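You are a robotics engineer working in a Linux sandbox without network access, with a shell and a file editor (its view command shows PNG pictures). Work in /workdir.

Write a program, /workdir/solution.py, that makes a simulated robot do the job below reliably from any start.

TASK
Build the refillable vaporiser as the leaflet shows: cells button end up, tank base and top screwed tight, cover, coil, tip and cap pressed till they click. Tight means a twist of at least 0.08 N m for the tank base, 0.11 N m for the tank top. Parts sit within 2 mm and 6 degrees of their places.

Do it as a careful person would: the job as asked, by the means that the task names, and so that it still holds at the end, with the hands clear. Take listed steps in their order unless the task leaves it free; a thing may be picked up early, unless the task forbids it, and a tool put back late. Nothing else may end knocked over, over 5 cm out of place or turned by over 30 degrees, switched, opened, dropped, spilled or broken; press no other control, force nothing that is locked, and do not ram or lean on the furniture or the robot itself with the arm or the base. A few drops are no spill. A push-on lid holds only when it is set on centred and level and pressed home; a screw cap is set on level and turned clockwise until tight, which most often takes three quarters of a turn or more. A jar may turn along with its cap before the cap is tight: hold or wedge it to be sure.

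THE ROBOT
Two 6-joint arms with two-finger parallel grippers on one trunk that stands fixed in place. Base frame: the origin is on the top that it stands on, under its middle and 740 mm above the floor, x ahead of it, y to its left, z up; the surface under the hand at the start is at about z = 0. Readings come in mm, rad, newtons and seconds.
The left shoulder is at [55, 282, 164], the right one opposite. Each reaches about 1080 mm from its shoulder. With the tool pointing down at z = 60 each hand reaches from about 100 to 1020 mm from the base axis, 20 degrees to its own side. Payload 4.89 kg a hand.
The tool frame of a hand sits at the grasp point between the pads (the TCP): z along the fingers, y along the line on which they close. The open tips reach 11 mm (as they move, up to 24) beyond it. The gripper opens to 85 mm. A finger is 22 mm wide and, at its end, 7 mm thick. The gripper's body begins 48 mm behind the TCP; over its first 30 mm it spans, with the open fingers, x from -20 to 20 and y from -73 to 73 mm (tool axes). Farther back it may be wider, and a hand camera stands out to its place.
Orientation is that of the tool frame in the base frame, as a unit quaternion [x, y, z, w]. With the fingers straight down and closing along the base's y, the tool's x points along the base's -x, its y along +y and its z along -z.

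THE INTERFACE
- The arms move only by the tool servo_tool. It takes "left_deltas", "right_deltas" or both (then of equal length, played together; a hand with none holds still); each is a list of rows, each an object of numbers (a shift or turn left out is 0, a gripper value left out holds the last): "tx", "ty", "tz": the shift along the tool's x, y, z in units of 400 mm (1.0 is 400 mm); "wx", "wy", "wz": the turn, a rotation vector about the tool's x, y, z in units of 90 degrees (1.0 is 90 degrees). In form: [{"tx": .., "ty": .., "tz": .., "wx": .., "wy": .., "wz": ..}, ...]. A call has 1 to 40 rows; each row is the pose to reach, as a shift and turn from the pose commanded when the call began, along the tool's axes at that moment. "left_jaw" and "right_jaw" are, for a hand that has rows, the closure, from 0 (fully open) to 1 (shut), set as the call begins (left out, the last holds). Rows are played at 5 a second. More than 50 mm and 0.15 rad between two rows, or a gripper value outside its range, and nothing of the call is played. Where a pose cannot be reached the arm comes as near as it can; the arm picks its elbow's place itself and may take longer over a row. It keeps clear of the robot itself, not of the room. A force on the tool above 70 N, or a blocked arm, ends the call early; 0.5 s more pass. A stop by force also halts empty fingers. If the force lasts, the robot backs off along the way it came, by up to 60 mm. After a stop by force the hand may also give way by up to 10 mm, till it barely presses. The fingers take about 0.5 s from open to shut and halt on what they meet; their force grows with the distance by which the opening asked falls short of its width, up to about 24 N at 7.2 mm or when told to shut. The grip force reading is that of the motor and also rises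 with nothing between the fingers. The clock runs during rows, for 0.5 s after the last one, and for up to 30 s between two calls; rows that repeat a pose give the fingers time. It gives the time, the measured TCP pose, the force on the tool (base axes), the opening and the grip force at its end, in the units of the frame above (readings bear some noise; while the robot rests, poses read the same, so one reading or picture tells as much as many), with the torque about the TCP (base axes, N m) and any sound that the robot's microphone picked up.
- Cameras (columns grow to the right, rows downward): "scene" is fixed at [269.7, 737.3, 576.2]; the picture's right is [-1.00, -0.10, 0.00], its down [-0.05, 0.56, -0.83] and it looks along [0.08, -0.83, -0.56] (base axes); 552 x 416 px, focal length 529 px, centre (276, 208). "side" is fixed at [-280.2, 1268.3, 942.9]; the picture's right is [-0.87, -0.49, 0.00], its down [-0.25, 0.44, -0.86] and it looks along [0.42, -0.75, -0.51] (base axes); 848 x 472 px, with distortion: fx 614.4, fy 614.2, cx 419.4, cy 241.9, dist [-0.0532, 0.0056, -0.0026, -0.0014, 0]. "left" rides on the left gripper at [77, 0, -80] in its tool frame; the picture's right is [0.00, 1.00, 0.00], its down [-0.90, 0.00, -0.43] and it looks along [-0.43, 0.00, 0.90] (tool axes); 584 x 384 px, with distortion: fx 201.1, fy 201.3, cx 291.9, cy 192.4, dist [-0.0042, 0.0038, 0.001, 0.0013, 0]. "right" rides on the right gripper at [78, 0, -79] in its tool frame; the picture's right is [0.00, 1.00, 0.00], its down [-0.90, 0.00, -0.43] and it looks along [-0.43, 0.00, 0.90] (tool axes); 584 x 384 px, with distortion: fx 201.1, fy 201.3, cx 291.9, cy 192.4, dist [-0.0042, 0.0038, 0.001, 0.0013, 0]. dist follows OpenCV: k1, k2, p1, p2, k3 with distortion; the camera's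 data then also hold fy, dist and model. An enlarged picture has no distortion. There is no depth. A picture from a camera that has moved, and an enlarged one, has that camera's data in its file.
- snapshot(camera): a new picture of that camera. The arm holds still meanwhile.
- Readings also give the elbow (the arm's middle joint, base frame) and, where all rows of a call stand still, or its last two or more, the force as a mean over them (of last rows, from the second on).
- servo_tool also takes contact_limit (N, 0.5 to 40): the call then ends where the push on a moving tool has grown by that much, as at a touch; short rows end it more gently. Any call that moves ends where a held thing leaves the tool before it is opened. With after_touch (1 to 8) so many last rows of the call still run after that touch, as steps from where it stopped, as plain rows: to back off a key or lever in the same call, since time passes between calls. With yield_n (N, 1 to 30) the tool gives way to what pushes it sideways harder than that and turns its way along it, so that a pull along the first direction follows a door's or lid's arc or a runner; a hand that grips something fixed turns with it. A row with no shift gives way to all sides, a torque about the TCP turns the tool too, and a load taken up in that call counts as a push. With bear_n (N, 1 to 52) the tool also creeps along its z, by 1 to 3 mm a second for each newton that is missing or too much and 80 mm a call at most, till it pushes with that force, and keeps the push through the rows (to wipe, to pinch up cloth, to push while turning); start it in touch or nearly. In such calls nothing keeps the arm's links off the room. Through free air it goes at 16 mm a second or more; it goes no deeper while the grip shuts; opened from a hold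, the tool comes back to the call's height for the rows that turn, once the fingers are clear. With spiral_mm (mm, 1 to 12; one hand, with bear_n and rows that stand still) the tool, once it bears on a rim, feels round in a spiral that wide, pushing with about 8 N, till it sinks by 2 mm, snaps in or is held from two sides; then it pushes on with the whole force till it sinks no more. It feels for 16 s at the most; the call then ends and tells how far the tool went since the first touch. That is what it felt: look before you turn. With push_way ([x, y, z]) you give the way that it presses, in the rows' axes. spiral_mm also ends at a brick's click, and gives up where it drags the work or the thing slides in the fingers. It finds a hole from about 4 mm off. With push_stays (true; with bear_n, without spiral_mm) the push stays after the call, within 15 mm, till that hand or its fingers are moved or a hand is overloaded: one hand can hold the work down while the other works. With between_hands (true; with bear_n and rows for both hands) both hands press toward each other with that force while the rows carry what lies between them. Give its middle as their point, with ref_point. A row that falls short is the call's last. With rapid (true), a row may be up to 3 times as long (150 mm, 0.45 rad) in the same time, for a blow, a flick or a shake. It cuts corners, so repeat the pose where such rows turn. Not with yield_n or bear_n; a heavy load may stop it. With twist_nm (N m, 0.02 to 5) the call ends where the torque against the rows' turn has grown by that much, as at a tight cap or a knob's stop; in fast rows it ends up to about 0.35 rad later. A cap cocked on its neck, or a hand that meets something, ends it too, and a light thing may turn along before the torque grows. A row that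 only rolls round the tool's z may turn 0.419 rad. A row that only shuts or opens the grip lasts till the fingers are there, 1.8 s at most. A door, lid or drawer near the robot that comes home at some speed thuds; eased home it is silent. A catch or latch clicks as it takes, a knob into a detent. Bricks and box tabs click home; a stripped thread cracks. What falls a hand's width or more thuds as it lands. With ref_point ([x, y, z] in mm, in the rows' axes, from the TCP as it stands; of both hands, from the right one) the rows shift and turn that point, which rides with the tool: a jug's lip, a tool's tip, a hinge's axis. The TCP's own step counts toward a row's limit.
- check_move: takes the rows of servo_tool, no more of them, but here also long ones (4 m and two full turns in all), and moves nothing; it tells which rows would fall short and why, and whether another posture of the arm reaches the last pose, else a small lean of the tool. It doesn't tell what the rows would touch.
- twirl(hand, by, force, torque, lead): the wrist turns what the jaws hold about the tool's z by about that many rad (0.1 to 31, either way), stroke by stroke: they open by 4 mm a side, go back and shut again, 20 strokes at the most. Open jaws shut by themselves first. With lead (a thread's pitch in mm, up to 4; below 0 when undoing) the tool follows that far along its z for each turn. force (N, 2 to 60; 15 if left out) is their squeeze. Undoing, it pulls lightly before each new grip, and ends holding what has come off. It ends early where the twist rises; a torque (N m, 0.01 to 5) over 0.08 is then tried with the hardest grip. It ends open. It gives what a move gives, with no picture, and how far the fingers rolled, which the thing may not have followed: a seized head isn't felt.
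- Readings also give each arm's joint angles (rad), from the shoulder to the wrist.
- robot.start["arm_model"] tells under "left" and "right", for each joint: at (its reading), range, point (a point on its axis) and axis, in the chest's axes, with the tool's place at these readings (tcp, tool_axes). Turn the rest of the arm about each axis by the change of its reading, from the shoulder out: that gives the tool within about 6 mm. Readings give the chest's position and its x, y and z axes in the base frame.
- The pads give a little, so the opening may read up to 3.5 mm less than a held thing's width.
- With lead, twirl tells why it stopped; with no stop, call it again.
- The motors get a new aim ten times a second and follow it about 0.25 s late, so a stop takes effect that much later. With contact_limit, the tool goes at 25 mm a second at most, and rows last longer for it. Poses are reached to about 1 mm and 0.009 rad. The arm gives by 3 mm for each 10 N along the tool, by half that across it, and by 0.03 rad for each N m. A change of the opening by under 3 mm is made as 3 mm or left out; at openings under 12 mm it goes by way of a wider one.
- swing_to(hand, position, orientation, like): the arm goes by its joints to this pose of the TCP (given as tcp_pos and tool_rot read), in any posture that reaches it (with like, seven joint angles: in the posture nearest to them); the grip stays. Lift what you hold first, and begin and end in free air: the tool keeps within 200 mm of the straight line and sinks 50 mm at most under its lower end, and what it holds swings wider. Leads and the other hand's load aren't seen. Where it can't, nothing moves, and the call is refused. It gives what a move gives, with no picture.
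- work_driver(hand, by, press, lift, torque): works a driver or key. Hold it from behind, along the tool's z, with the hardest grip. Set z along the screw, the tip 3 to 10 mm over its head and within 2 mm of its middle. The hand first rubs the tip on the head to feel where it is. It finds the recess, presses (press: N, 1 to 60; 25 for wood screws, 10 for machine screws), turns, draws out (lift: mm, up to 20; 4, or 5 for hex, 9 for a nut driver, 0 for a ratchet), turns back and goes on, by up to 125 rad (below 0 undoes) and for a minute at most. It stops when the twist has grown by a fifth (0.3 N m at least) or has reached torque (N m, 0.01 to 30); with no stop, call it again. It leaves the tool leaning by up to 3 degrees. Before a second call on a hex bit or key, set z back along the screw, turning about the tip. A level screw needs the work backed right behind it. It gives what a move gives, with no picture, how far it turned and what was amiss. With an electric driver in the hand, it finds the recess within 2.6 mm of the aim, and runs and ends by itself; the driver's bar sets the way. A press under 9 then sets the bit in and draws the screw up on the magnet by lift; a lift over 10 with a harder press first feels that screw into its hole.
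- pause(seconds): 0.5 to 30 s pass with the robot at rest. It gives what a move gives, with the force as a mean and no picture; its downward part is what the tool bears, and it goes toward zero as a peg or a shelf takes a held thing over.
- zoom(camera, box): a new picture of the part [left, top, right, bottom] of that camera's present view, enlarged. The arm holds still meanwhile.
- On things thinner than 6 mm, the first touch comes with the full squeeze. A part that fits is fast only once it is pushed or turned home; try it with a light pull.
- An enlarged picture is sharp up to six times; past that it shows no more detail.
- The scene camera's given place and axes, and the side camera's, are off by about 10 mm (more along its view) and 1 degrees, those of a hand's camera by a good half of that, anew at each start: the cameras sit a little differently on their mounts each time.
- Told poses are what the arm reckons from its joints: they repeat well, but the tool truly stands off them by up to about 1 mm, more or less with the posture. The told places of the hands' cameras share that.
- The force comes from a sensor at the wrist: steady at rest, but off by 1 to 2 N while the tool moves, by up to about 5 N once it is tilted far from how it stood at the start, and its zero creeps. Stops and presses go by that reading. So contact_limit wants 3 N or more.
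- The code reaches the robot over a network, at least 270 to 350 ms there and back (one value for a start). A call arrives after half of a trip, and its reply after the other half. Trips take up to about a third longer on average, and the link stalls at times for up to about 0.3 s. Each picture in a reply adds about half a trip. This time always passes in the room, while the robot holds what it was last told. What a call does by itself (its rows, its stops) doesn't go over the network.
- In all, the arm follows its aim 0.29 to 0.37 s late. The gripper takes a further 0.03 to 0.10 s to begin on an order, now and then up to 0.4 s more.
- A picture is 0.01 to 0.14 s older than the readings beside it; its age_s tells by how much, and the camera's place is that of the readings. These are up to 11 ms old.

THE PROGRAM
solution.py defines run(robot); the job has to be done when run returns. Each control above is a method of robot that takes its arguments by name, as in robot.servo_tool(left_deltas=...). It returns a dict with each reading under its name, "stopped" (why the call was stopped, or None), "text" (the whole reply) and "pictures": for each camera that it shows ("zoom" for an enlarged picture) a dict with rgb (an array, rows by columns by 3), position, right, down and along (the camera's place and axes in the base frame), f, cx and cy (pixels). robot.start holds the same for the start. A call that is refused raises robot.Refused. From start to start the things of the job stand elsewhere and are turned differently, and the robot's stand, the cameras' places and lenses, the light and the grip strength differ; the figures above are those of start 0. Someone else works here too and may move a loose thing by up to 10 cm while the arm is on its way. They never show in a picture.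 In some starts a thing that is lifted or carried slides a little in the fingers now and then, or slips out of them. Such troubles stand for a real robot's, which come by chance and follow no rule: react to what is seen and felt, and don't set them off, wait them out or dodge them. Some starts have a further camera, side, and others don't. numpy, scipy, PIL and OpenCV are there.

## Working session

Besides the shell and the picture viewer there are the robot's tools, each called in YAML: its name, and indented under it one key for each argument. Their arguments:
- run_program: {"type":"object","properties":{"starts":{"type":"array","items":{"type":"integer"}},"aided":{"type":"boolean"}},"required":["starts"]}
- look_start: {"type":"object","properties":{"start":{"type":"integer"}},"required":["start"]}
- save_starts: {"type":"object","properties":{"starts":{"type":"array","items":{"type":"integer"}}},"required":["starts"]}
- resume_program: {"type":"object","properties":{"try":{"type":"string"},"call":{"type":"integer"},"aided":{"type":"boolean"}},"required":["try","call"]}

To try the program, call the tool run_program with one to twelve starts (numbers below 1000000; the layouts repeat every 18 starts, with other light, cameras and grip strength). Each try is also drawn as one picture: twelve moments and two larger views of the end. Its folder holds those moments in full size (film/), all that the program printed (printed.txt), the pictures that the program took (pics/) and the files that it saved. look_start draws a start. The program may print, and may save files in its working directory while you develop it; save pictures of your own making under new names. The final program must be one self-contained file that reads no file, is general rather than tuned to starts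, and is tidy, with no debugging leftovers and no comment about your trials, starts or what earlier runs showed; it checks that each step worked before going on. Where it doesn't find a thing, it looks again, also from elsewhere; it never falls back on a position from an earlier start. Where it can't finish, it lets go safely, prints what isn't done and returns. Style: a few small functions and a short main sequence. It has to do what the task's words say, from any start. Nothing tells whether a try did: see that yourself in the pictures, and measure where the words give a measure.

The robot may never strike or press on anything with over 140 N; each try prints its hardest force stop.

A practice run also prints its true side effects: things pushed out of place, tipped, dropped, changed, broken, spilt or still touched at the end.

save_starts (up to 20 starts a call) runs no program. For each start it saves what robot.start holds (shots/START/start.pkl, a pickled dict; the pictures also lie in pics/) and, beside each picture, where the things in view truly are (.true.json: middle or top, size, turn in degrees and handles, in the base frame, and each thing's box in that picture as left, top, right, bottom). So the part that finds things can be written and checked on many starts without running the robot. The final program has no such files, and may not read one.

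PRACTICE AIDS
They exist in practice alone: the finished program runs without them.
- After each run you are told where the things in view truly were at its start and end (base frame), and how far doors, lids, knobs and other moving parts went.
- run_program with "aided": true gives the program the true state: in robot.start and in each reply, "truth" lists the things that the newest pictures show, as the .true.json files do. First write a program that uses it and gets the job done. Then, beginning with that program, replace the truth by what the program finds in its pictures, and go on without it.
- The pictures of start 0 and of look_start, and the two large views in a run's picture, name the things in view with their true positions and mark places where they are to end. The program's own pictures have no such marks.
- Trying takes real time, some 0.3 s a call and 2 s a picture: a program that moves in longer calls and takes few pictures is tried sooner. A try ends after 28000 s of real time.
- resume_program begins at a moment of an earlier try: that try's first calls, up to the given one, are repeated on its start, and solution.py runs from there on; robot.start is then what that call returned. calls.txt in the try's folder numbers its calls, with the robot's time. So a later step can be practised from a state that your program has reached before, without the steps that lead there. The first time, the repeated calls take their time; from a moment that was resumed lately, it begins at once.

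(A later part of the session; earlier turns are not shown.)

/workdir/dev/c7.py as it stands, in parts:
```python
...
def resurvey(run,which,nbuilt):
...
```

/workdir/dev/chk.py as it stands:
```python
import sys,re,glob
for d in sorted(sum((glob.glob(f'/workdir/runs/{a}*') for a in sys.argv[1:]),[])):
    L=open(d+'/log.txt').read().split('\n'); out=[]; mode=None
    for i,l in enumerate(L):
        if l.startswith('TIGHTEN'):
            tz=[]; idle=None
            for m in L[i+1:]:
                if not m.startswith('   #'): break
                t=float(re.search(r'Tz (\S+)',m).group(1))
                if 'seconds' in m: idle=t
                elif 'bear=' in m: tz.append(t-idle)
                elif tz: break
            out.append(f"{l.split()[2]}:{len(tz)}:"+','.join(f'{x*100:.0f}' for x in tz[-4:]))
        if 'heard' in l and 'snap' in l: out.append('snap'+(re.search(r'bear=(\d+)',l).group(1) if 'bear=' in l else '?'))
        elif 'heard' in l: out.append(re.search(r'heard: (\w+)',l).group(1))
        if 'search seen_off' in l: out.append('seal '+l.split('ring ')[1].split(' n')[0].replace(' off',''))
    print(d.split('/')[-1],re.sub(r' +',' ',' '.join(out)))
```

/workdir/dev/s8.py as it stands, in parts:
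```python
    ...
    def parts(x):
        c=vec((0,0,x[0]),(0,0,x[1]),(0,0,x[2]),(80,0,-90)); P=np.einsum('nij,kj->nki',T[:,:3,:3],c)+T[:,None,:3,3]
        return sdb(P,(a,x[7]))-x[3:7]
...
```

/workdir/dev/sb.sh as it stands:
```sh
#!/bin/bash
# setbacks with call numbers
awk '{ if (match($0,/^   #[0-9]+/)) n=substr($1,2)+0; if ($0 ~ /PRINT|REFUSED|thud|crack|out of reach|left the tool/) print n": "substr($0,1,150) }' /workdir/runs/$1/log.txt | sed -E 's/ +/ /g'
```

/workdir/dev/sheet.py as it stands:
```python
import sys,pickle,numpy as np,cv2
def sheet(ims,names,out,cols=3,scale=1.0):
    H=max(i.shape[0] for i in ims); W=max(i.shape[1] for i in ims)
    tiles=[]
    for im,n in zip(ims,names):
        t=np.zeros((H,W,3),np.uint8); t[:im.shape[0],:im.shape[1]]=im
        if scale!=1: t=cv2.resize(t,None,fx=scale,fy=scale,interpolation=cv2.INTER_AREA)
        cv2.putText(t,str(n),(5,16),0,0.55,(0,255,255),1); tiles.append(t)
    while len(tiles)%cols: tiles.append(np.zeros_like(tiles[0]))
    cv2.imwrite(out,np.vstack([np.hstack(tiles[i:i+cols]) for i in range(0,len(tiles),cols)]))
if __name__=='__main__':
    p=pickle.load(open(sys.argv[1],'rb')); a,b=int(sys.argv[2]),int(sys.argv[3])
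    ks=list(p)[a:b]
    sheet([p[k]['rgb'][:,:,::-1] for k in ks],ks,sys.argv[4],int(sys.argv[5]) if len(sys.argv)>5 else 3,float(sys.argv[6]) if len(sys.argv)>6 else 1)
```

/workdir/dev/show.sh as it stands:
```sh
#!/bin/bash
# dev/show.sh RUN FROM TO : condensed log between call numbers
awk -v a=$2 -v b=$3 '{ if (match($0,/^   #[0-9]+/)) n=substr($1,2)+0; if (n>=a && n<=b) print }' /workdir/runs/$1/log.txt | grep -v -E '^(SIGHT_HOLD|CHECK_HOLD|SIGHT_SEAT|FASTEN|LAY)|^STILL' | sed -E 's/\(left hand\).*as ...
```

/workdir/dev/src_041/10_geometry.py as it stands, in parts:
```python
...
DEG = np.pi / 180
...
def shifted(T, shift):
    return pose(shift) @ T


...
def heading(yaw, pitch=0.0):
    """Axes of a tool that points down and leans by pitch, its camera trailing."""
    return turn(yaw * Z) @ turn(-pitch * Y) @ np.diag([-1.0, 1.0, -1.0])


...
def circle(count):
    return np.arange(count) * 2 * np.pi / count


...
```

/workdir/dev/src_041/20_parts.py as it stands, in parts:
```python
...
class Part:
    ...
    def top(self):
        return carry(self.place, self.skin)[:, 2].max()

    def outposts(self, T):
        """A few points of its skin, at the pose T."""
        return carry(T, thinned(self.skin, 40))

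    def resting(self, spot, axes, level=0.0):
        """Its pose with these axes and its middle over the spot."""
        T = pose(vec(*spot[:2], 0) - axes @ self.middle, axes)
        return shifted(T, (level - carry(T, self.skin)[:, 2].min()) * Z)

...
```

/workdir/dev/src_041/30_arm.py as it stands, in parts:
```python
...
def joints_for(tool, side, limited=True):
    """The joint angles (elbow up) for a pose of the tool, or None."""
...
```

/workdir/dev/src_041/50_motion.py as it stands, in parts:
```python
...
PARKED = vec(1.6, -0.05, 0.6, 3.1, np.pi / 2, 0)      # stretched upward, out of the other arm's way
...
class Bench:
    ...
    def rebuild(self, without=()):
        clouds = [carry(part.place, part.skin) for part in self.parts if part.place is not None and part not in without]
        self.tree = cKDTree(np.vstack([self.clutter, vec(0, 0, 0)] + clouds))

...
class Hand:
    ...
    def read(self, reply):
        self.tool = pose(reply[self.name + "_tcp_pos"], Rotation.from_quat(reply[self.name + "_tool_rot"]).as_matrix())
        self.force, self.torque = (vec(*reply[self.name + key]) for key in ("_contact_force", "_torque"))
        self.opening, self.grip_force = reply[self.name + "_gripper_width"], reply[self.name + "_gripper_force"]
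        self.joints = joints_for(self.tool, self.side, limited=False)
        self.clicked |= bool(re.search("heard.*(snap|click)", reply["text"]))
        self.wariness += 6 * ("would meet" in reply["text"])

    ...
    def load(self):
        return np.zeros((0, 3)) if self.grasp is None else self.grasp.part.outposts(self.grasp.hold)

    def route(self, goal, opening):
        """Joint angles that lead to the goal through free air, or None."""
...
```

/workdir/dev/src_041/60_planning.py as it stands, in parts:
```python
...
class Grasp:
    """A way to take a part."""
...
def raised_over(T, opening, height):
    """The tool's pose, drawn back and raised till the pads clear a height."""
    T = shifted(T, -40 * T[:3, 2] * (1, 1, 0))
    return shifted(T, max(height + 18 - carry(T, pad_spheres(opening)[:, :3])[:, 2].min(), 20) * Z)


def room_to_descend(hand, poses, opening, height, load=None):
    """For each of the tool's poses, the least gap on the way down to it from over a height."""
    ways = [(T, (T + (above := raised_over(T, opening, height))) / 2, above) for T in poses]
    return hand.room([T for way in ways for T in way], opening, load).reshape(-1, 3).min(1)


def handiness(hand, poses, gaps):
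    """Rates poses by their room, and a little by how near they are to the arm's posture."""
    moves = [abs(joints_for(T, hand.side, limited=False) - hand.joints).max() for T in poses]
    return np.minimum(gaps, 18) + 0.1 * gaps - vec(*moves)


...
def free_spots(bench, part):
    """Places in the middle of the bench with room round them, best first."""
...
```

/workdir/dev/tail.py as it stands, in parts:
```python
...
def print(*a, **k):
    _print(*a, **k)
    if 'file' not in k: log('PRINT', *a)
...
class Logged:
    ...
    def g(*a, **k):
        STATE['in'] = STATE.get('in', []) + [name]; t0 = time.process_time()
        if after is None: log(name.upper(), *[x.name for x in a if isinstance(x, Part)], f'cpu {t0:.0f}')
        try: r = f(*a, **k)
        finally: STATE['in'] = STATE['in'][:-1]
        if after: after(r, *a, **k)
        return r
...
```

```bash
cd /workdir; python dev/chk.py 043; for s in 38 43 51 52; do echo == $s; dev/sb.sh 043_start$s | uniq -c -f1 | cut -c1-120; done; dev/show.sh 043_start38 462 481 | uniq | grep -v "^PRINT\|^RECOVER" | cut -c1-150 | head -50
```

```text
043_start38 snap30 base:9:14,11,8,20 snap30 seal 0.25 [0.6 0.2 0.3] top:5:2,12,14,19
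043_start43 snap12 base:6:13,11,13,20 snap30 seal 0.25 [ 1.3 -1.9 1. ] seal 0.25 [ 0.3 -2.6 1.2] seal 0.23 [1.3 0.1 0.6] top:2:7,21 snap30 snap20
043_start45 snap20 base:4:12,15,13,23 snap30 seal 0.21 [ 1.4 -2.2 1.2] seal 0.22 [ 1.2 -2. 1.1] seal 0.21 [-0.8 -2.2 1.1] seal 0.21 [-0.8 -2.3 1.2] seal 0.22 [-0.8 -1. 0.6] top:2:16,25 snap30 snap30
043_start47 snap30 thud base:8:9,1,13,20 snap30 seal 0.21 [ 0.1 -1.7 0.8] top:3:12,17,20 snap30 snap20
043_start51 snap30 base:7:9,6,11,19 snap30 seal 0.22 [ 0.2 -0.4 0.2] top:4:9,13,17,19 snap30 snap30
043_start52 snap20 base:6:6,10,13,23
043_start53 snap20 base:8:15,11,8,21 snap30 seal 0.28 [ 0.8 -0.8 0.2] top:9:5,9,16,22 snap30 snap20
== 38
     29 472: PRINT Setback: the left arm finds no free way
      1 481: PRINT Not done: drip tip, dust cap
== 43
      2 291: PRINT Setback: the left arm finds no free way
      2 402: PRINT Setback: the seal ring is not home
      1 693: PRINT The vaporiser is built.
== 51
      1 469: PRINT Setback: the left arm finds no free way
      1 537: PRINT The vaporiser is built.
== 52
     29 358: PRINT Setback: there is no room to set the coil down
      1 367: PRINT Not done: coil, seal ring, tube, tank top, drip tip, dust cap
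 #463 t934 l6 jaw=45 p 369.8 168.3 115.5 F 0.1 -0.4 -0.3 w 45.6 0.0 
 identify drip tip 0.40 [358.4 132.2 7.5] yaw 57.9 z[0.531, 0.847, 0.0] (vs truth@464 [ 0.2 0.5 -0.5] tilt 90 yaw -123.0)
 measure k[127, 128] drip tip 90:0.88 90:0.88 90:0.41 90:0.88 0:0.23 90:0.25 90:0.36 90:0.28 [358.4 132.3 7.5] yaw 57.6 z[0.536, 0.844, 0.0] (vs truth
 #465 check_move every row is in reach
 grasp building=False pitch 20>-70 w 15.0 at [369.2 149.3 27. ] yaw -122
TAKE
 #466 t940 l5 jaw=27 p 376.4 160.6 54.7 F -0.2 0.3 -0.2 w 27.6 0.1 
 fit k[129] still_there drip tip borne 0.83 moved [ 0. 0.21 -0.19] 0.0deg -> [358.4 132.5 7.3] yaw -33.2 z[0.536, 0.844, 0.0] (vs truth@467 [ 0.3 0.7 
 #468 t942 l7 contact=5 p 368.9 149 27.1 F 0.4 -0.2 0 w 27.6 0.0 
 fit k[130] still_there drip tip borne 0.67 moved [ 0.17 0.12 -0.19] 0.0deg -> [358.5 132.4 7.3] yaw -87.2 z[0.536, 0.844, -0.0] (vs truth@469 [ 0.4 0
 fit k[131] sight_hold drip tip borne 0.65 moved [0.13 0.08 0.27] 0.0deg -> [358.4 132.2 7.2] yaw 57.6 z[0.536, 0.844, 0.0] (vs truth@470 [ 0.3 0.5 -0
 fit k[132] sight_hold drip tip borne 0.65 moved [0.25 0.08 0.33] 2.1deg -> [358.4 132.2 7.2] yaw -122.5 z[0.536, 0.844, -0.001] (vs truth@470 [ 0.3 0
 #471 t945 l2 jaw=6 p 368.8 149.1 27.1 F 0.4 -0.3 -0.1 w 14.8 28.8 
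 #472 t947 l5 p 377 160.7 54.3 F -0.4 -0.3 -0.6 w 14.8 28.1 
PUT_DOWN
 #473 t958 l4 p 377.1 161 94.4 F -0.7 0.5 -1.6 w 14.8 28.7 
PUT_DOWN
 #474 t969 l4 p 376.9 160.6 134.1 F 0.1 0.1 -0.6 w 14.8 28.7 
PUT_DOWN
 #475 t978 l4 p 376.8 160 174.4 F 0.1 0.4 -0.1 w 14.8 28.5 
PUT_DOWN
 #476 t987 l4 p 376.7 160.3 214.4 F 0.3 0.4 -0.7 w 14.8 28.9 
PUT_DOWN
 #477 t995 l4 p 376.8 160.2 254.3 F 0 0.2 -0.9 w 14.8 28.2 
PUT_DOWN
PUT_DOWN
PUT_DOWN
PUT_DOWN
PUT_DOWN
PUT_DOWN
PUT_DOWN
PUT_DOWN
PUT_DOWN
PUT_DOWN
PUT_DOWN
PUT_DOWN
PUT_DOWN
PUT_DOWN
PUT_DOWN
PUT_DOWN
PUT_DOWN
PUT_DOWN
PUT_DOWN
PUT_DOWN
PUT_DOWN
PUT_DOWN
PUT_DOWN
PUT_DOWN
PUT_DOWN
 #478 t1034 l40 contact=4 p 377 159.9 94.9 F 0.8 -0.8 -0.3 Tz -0.05 w 14.8 28.6 
```

```bash
cd /workdir && cat dev/lib.py dev/c7.py | head -90; grep "search seen_off" runs/043_start45/log.txt runs/043_start43/log.txt | sed 's/.* n //' | tr '\n' ' '; ls runs/043_start45/pics | sed -n '1,3p;100,102p'; dev/show.sh 043_start52 340 358 | grep -v "identify\|fit k\|^PUT\|^PRINT\|^RECOV" | cut -c1-150;  dev/show.sh 043_start43 286 296 | grep -v "identify\|fit k" | cut -c1-150; dev/show.sh 043_start51 467 473 | grep -v "identify\|fit k" | cut -c1-150
```

```text
import glob,pickle,sys
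exec(''.join(open(f).read() for f in sorted(glob.glob('/workdir/src/*.py'))))
np.set_printoptions(precision=2, suppress=True, linewidth=200)
class FakeHand:
    def __init__(s,d): s.tool,s.mount,s.opening,s.name=d['tool'],d['mount'],d['opening'],d['hand']
def load(run):
    P=pickle.load(open(f'/workdir/runs/{run}/pics.pkl','rb')); V={}
    for k,d in P.items():
        v=View(d,FakeHand(d)); v.items=d.get('items'); v.key=k; V[int(k.split('_')[0])]=v
    return V
def overlay(view,items,scale=2):
    im=cv2.resize(view.rgb[:,:,::-1],None,fx=scale,fy=scale,interpolation=cv2.INTER_CUBIC)
    for pieces,T in items:
        for q in view.trace(pieces,inv(view.camera)@T)[1]:
            cv2.circle(im,tuple(np.round((q+.5)*scale-.5).astype(int).tolist()),1,(255,0,255),-1)
    return im
def profile(views,T,rmax,z0,z1,res=.1):
    """edge energy of circles (r,z) about T's axis: geometric mean over views"""
    rs=np.arange(0,rmax,res); zs=np.arange(z0,z1,res); a=circle(90); out=[]
    for v in views:
        m=np.zeros((len(zs),len(rs)))
        for i,z in enumerate(zs):
            P=np.stack([rs[:,None]*np.cos(a),rs[:,None]*np.sin(a),np.full((len(rs),len(a)),z)],-1)
            px=v.project(carry(T,P)); n=unit(np.roll(px,-1,1)-np.roll(px,1,1))[...,::-1]*(1,-1)
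            g=norm(v.colours(px+n*.7,1.0)-v.colours(px-n*.7,1.0),axis=-1); t=norm(v.colours(px+n[...,::-1]*(.7,-.7),1.0)-v.colours(px-n[...,::-1]*(.7,-.7),1.0),axis=-1)
            m[i]=(np.maximum(g-2*t,0)/(g+4)*v.shows(px)).mean(1)
        out.append(m)
    m=np.mean(out,0)
    pk=(m==ndimage.maximum_filter(m,7))&(m>.08)
    L=sorted([(round(zs[i],1),round(rs[j],1),round(m[i,j],2)) for i,j in zip(*np.nonzero(pk)) if rs[j]>1.5],key=lambda t:-t[2])[:24]
    return m,sorted(L)
class R0:
    start={'text':'','pictures':{n:dict(rgb=np.zeros((384,584,3)),f=201.1,cx=292,cy=192) for n in('left','right')}}
for n in('left','right'):
    R0.start.update({n+'_tcp_pos':[400,0,300],n+'_tool_rot':[0,1,0,0],n+'_contact_force':[0,0,0],n+'_torque':[0,0,0],n+'_gripper_width':85,n+'_gripper_force':0})
def fake():
    b=Bench(make_kit()); b.rebuild(); L,R=Hand(R0,'left',b),Hand(R0,'right',b); L.other,R.other=R,L; L.joints=ASIDE; R.joints=PARKED; return b,L,R
import json
RUNS=sorted(glob.glob('/workdir/runs/019_*')+glob.glob('/workdir/runs/020_*'))
def dataset(k):
    b,L,R=fake(); R.joints=ASIDE; run=RUNS[k]; P=pickle.load(open(run+'/pics.pkl','rb')); out={}
    for key,d in P.items():
        L.tool=d['tool']; L.opening=d['opening']; L.joints=joints_for(L.tool,1,False)
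        v=View(d,L); v.key=key; out.setdefault(key.split('_')[1].split()[0],[]).append(v)
    T={}
    for t in json.load(open(run+'/truth.json')):
        if not any(norm(vec(*t['centre'])-u['centre'])<4 for u in T.get(t['name'],[])): T.setdefault(t['name'],[]).append(t)
    return b,L,R,out,T
TRUTH_NAME = {'body': 'vaporiser body', 'first cell': 'battery cell', 'second cell': 'battery cell', 'cover': 'cell cover', 'coil': 'heating coil', 'tube': 'tank tube'}
def truth_of(T,p): return T[TRUTH_NAME.get(p.name,p.name)][-1 if p.name=='second cell' else 0]
def scene(k):
    b,L,R=fake(); d=pickle.load(open(f'/workdir/dev/scene{k}.pkl','rb')); b.parts=make_kit(); vars(b).update(d['bench']); b.level=0; L.mount=d['mount']
    for p in b.parts: p.place=d['places'][p.name]
    return b,L,R
def loadrun(name):
    d=glob.glob(f'/workdir/runs/{name}*')[0]; M=pickle.load(open(d+'/meta.pkl','rb')); b,L,R=fake(); V={}
    fits=[m for m in M if 'fit' in m]; L.mount=fits[0]['mount'] if fits else NOMINAL_MOUNT
    files=sorted(glob.glob(d+'/pics/*_zoom.png'),key=lambda f:int(f.split('/')[-1].split('_')[0]))
    class Lazy(dict):
        def __missing__(s,n):
            m=metas[n]; L.tool,L.opening,L.joints,R.joints=m['tool'],m['opening'],m['joints'],m['other']
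            v=View(dict(m,rgb=cv2.imread(files[V.ns.index(n)])[:,:,::-1]),L); v.n=n; s[n]=v; return v
    metas={m['n']:m for m in M if 'n' in m}; V=Lazy(); V.ns=sorted(metas)
    assert len(files)==len(V.ns),(len(files),len(V.ns))
    b.tint=table_tint([V[n] for n in V.ns[:20]])
    return b,L,V,fits
def built(upto):
    body,*parts=make_kit()
    for p in parts[:upto]: body.absorb(p)
    return body
def part_named(n): return next(p for p in make_kit() if p.name==n)
exec(open('/workdir/dev/lib.py').read())
def resurvey(run,which,nbuilt):
    b,L,V,F=loadrun(run); M=pickle.load(open(f'/workdir/runs/{run}/meta.pkl','rb'))
    ids=[m for m in M if m.get('identify')=='find_parts']; groups={}
    for m in ids: groups.setdefault(tuple(m['views']),[]).append(m)
    ns,ms=list(groups.items())[which]; views=[V[n] for n in ns]
    body,*parts=make_kit()
    for p in parts[:nbuilt]: body.absorb(p)
    b.parts=[body]+parts[nbuilt:]
    for p in b.parts:
        m=[m for m in ms if m['part']==p.name]; p.place=m[0]['result'][0] if m and m[0]['result'][1]>.06 else None
    chart_room(b,views); chart_clutter(b,views); b.level=0; L.joints=ASIDE
    return b,L,V,views
def heightmap(b):
    H=np.zeros((200,330))
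    for x,y,z in b.clutter:
        i,j=int((x+120)/4),int((y+700)/4)
        if 0<=i<200 and 0<=j<330: H[i,j]=max(H[i,j],z+15)
    im=cv2.applyColorMap(np.uint8(np.clip(H*1.8,0,255)),cv2.COLORMAP_TURBO); im[H==0]=255
399 425 490 555 620 403 429 494 000_left.json
000_left.png
000_right.json
092_zoom.png
094_zoom.json
094_zoom.png
 #340 t695 l7 contact=4 p 173.8 82.5 33.2 F 1.3 0.3 -0.2 w 12.1 25.1 
 #341 t698 l14 contact=3 p 173.7 82.2 26.4 F 1.6 0.4 -0.5 w 12.1 25.1 stopped in row 9 changed by as much as was asked
 #342 t699 l2 jaw=24 p 173.7 82.1 26.4 F 1.3 0.5 -0.2 w 23.6 0.1 
 #343 t701 l4 p 161.6 87.5 51.7 F 1.3 0.4 -0.8 Tz -0.06 w 23.6 0.1 
 #344 t707 l21 jaw=45 p 472.5 377.4 241.8 F 1.3 0.3 -0.5 w 44.8 0.1 
 search sight_seat body 0.74 off [ 0.3 -0.4 0. ] n 345
 grasp building=False pitch 35>-55 w 12.0 at [192.2 74.4 25.3] yaw -203
INSPECT coil
 #346 t718 l40 jaw=45 p 181.4 115.2 162.9 F 1.2 0.5 -0.6 w 44.8 0.0 
 #347 t721 l9 jaw=45 p 107.5 113.1 145.6 F 1.4 0.2 -0.6 w 44.8 0.0 
 #349 t724 l6 jaw=45 p 203 72.8 118.7 F 0.7 0.6 0.2 w 44.8 0.1 
 measure k[91, 92] coil 90:0.79 90:0.79 90:0.45 0:0.35 [167.9 86.8 6. ] yaw -22.6 z[0.923, -0.385, 0.0] (vs truth@350 [-0.7 -0.4 0. ] tilt 90 yaw 67.0
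 #351 check_move every row is in reach
 grasp building=False pitch 20>-70 w 12.0 at [186.3 79.2 26.5] yaw -203
TAKE
 #352 t730 l4 jaw=24 p 198.1 74 52 F 1.6 0.8 -0.6 Tz 0.09 w 23.6 0.1 
 #354 t733 l6 contact=5 p 186 79.7 26.4 F 1.5 0.2 -0.1 w 23.6 0.1 
 #357 t736 l2 jaw=3 p 186.1 79.7 26.5 F 1.4 0.6 -0.5 Tz 0.06 w 12.1 22.9 
 #358 t737 l4 p 198.5 73.9 52.6 F 0.8 0.8 -0.7 w 12.1 23.3 
 #287 t590 l6 contact=5 p 313.5 -58.1 26.2 F -0.1 0.2 -0.1 w 24.0 0.1 
 #290 t592 l2 jaw=3 p 313.4 -58 26.6 F -0.2 0.9 1.4 w 11.5 40.1 
 #291 t594 l4 p 300.3 -56.7 51.7 F 0.2 0.6 -0.6 Tz -0.06 w 11.5 39.8 
PUT_DOWN
PRINT Setback: the left arm finds no free way
RECOVER body
 #292 t607 l4 p 300.4 -56.6 91.3 F 0.6 0.4 -1.1 Tz -0.06 w 11.5 40.4 
PUT_DOWN
 #293 t616 l22 p 352.3 -59.2 49.8 F 1.4 -0.1 -6.2 Tz 0.17 w 11.5 39.7 
 slide 0.7
 #295 t619 l7 contact=4 p 352.4 -58.7 26.6 F 2 -0.4 -5.8 Tz 0.26 w 11.5 39.6 
 #296 t622 l14 contact=3 p 352.7 -58.7 21.5 F 1.5 -0.2 -5.1 Tz 0.17 w 11.5 40.2 stopped in row 8 changed by as much as was asked
 #468 t973 l2 jaw=6 p 219.3 126.9 25.9 F -0.4 -0.2 0.8 w 14.9 32.3 
 #469 t975 l5 p 210.6 106.3 54.1 F 0.3 0.6 -1.1 Tz -0.05 w 14.9 31.8 
PUT_DOWN
PRINT Setback: the left arm finds no free way
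RECOVER body
 #470 t985 l4 p 210.5 106.2 94.2 F 1.2 -0.5 -1.1 Tz 0.07 w 14.9 32.2 
PUT_DOWN
 #471 t991 l24 p 192.5 133.2 52.7 F 0.2 0.5 -1.5 w 14.9 32.2 
 slide 0.5
 #473 t994 l7 contact=4 p 192.3 133.2 29.9 F 0.1 0.9 -1.2 Tz 0.05 w 14.9 31.9 
```

```bash
cd /workdir && cat > dev/pic.py <<'E'
import sys,glob,pickle,cv2
sys.path.insert(0,'/workdir/dev')
from sheet import sheet
ims=[];names=[]
for a in sys.argv[4:]:
    run,ns=a.split(':'); d=glob.glob(f'/workdir/runs/{run}')[0]; M=pickle.load(open(d+'/meta.pkl','rb'))
    order=sorted(m['n'] for m in M if 'n' in m); files=sorted(glob.glob(d+'/pics/*_zoom.png'),key=lambda f:int(f.split('/')[-1].split('_')[0]))
    for n in ns.split(','): ims.append(cv2.imread(files[order.index(int(n))])); names.append(run+' '+n)
sheet(ims,names,sys.argv[1],int(sys.argv[2]),float(sys.argv[3]))
E
python dev/pic.py pics/a.png 4 .6 043_start45:399,425,490,555,620 043_start43:403,429,494; sed -n '/^def sight_seat/,$p' /dev/null; dev/show.sh 043_start45 383 399 | grep -v "identify\|fit k" | cut -c1-110; grep "FASTEN body tube" -B12 -A10 runs/043_start45/log.txt | grep "contact\|bear" | cut -c1-100
```

```text
 #383 t779 l2 jaw=40.8 p 33 -181.2 125.5 F -0.4 -0.6 0.7 w 41.3 0.0 
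TAMP body seal ring
 #384 t780 l2 p 33.2 -181.4 138.7 F -0.2 -0.9 0.2 w 41.3 0.0 
 #385 t782 l2 jaw=17 p 33.2 -181.4 138.6 F -0.4 -1 0.1 w 17.2 0.1 
 #386 t783 l2 p 33.2 -181.4 138.6 F -0.4 -1 0.2 w 17.2 0.1 
 #387 t786 l10 contact=4 p 33 -181.4 129.2 F -0.5 0.4 2 w 17.2 0.0 stopped in row 7 changed by as much as was 
 #388 t788 l8 bear=10 p 33.7 -182 128 F -0.9 0.1 9.7 w 17.2 0.2 
 #389 t791 l8 bear=20 p 33.3 -182.5 125.7 F -1.8 3.2 20.7 w 17.2 1.0 
 #390 t792 l2 p 33.3 -182.4 126 F -1.5 -1 5.1 w 17.2 0.1 
 #391 t793 l2 p 33.4 -180 136.4 F -0.3 -0.1 0.1 w 17.2 0.0 
 #392 t797 l14 p 33.3 -179.9 137 F -0.8 -0.3 0 w 17.2 0.0 
 #393 t800 l9 contact=4 p 33.2 -180.1 125.9 F -0.1 1.3 1.6 w 17.2 0.0 stopped in row 8 changed by as much as w
 #394 t802 l8 bear=10 p 33.1 -180.3 125.6 F -0.2 3.9 10.7 w 17.2 0.8 
 #395 t805 l8 bear=20 p 33 -180.5 125.5 F -0.7 6.5 19.9 w 17.6 2.4 
 #396 t806 l2 p 33.2 -180.5 125.8 F 0.2 2.2 4.3 w 17.2 0.0 
 #397 t808 l2 p 33.2 -181.5 137.3 F -0.2 -0.3 0.1 w 17.2 0.0 
 #398 t809 l3 p 33.5 -181.4 161.5 F -0.8 -0.1 -0.3 w 17.2 0.1 
SEEN_OFF seal ring
 search seen_off seal ring 0.21 off [ 1.4 -2.2 1.2] n 399
PRINT Setback: the seal ring is not home
RECOVER body
   #639 t1299 l18 contact=4 p 33.3 -183.3 136.4 F 0 1.3 0.1 Tz 0.02 w 28.1 40.5 stopped in row 16 ch
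   #640 t1301 l8 bear=6 p 33.3 -183.5 132.8 F -1.1 2.7 7.6 Tz 0.03 w 28.1 40.6 
   #646 t1311 l9 contact=4 p 33.5 -182.9 147 F -0.9 0.1 1.9 Tz 0.03 w 19.9 0.0 stopped in row 9 chan
   #647 t1314 l8 bear=9 p 33.5 -183.1 146.9 F -1 1.5 8.3 Tz 0.04 w 19.9 0.3 
```

View /workdir/pics/a.png

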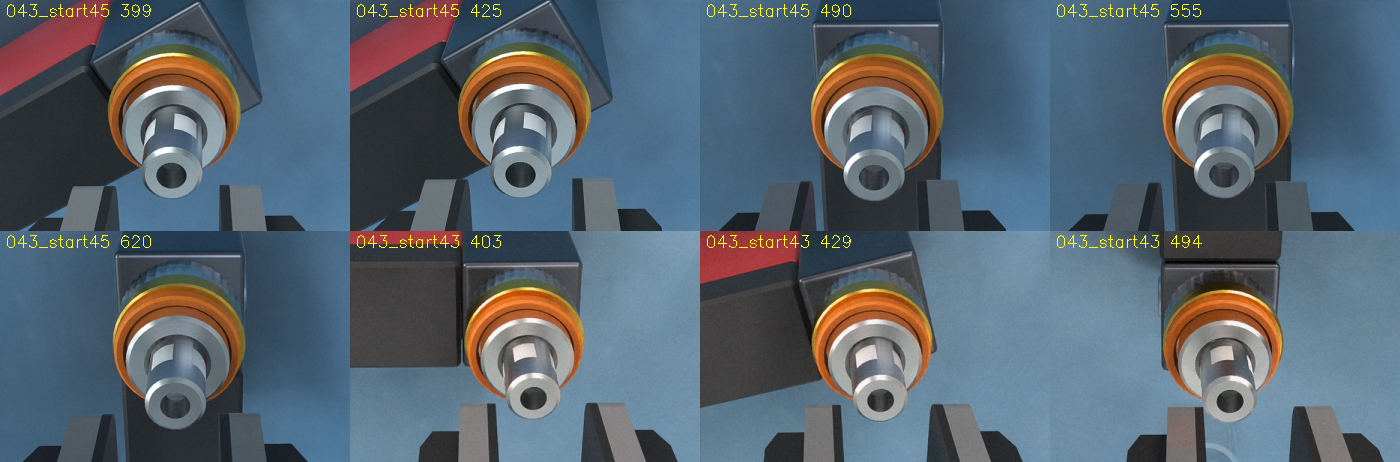

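```bash
cd /workdir && cat > dev/q1.py <<'E'
exec(open('/workdir/dev/c7.py').read())
import time
def state(run,nb,name):
    b,L,V,views=resurvey(run,-1,nb); M=pickle.load(open(f'/workdir/runs/{run}/meta.pkl','rb'))
    b.parts[0].place=[m for m in M if m.get('fit')=='sight_seat'][-1]['result']
    p=next(q for q in b.parts if q.name==name); m=[m for m in M if m.get('fit')=='sight_hold'][-2]; p.place=m['guess']
    tool=[x for x in M if x.get('n')==m['views'][0]][0]['tool']; L.other.joints=PARKED
    return b,L,p,tool
if __name__=='__main__':
  for run,nb,name in(('043_start38',9,'drip tip'),('043_start52',5,'coil')):
    b,L,p,tool=state(run,nb,name); g=Grasp(p,tool,p.width,-70*DEG); L.grasp=g; top=p.top(); p.place=None; b.rebuild()
    L.tool=L.aim=raised_over(tool,g.opening,top); L.joints=joints_for(L.tool,1); L.opening=p.width; print(run,g.hold[:3,3])
    for spot in free_spots(b,p)[:6]:
        poses=[p.resting(spot,heading(yaw,g.pitch)@g.hold[:3,:3])@inv(g.hold) for yaw in circle(16)]
        gaps=room_to_descend(L,poses,g.opening,2*p.size,p.outposts(g.hold)); k=np.argmax(handiness(L,poses,gaps)); T=poses[k]; j=joints_for(shifted(T,30*Z),1)
        t=time.time(); r=j is not None and L.route(j,L.opening) is not None
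        print(spot,np.sort(gaps)[-5:],T[:3,3],j,None if j is None else L.gaps(j[None],L.opening,L.load()),r,round(time.time()-t,1),[joints_for(shifted(T,h*Z),1) is not None for h in(60,100,140,200)])
E
python dev/q1.py
```

```text
22169 22158
043_start38 [-11.75   0.04  25.25]
[220. -60.   0.] [-10.98 -10.74  -8.94   4.33  13.77] [219.96 -79.65  19.7 ] [ 1.17  0.96  1.09  0.86  1.94 -0.14] [28.95] True 0.4 [True, True, True, True]
[500. 280.   0.] [-71.8  -50.1  -45.96 -33.1   -5.44] [500.04 299.65  19.7 ] [-0.54  0.42  2.18  1.65  0.63  0.52] [8.06] True 0.6 [True, True, True, True]
[200. -60.   0.] [-4.36  0.96  2.07  8.8  11.46] [207.48 -78.17  19.7 ] [ 1.07  0.97  1.07  0.82  1.67 -0.04] [30.31] True 0.4 [True, True, True, True]
[220. -80.   0.] [-11.56  -8.12  -7.14   5.79   9.42] [227.48 -98.17  19.7 ] [ 1.06  1.03  0.94  0.76  1.68 -0.04] [29.37] True 0.4 [True, True, True, True]
[200. -80.   0.] [-3.89 -2.24 -0.21  0.68  9.42] [207.48 -98.17  19.7 ] [ 1.08  1.02  0.98  0.77  1.66 -0.03] [30.31] True 0.5 [True, True, True, True]
[200. -40.   0.] [-5.1  -3.2   0.86 13.77 13.77] [199.96 -59.65  19.7 ] [ 1.19  0.91  1.2   0.91  1.93 -0.14] [30.31] True 0.4 [True, True, True, True]
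043_start52 [-11.28   0.42  25.85]
[180. 120.   0.] [-30.15 -27.09 -17.29  -4.11  -2.19] [187.45 100.99  19.45] [ 0.95  0.62  1.75  1.16  1.79 -0.08] [-1.18] True 0.6 [True, True, True, True]
[280.   0.   0.] [-36.4  -24.57 -19.66 -18.45  -4.33] [271.83 -18.71  19.45] [ 1.18  0.77  1.48  1.16  2.3  -0.33] [15.02] True 0.3 [True, True, True, True]
[200.  60.   0.] [-26.57 -23.69 -13.9   -5.59  -5.25] [191.83  41.29  19.45] [ 1.27  0.65  1.71  1.24  2.22 -0.28] [5.46] True 0.6 [True, True, True, True]
[ 140. -140.    0.] [-25.5  -16.61 -12.85  -7.09  -5.88] [ 147.45 -159.01   19.45] [1.19 1.15 0.72 0.64 1.56 0.  ] [6.82] True 0.6 [True, True, True, True]
[ 140. -260.    0.] [-54.81 -54.68 -44.22 -33.07 -23.68] [ 159.01 -252.55   19.45] [0.88 0.76 1.59 1.68 0.45 0.84] [-4.37] False 0.0 [True, True, True, True]
[ 140. -220.    0.] [-51.39 -45.49 -45.11 -32.94 -30.82] [ 120.99 -227.45   19.45] [ 1.59  0.93  1.21  1.31  2.61 -0.66] [-30.82] False 0.0 [True, True, True, True]
```

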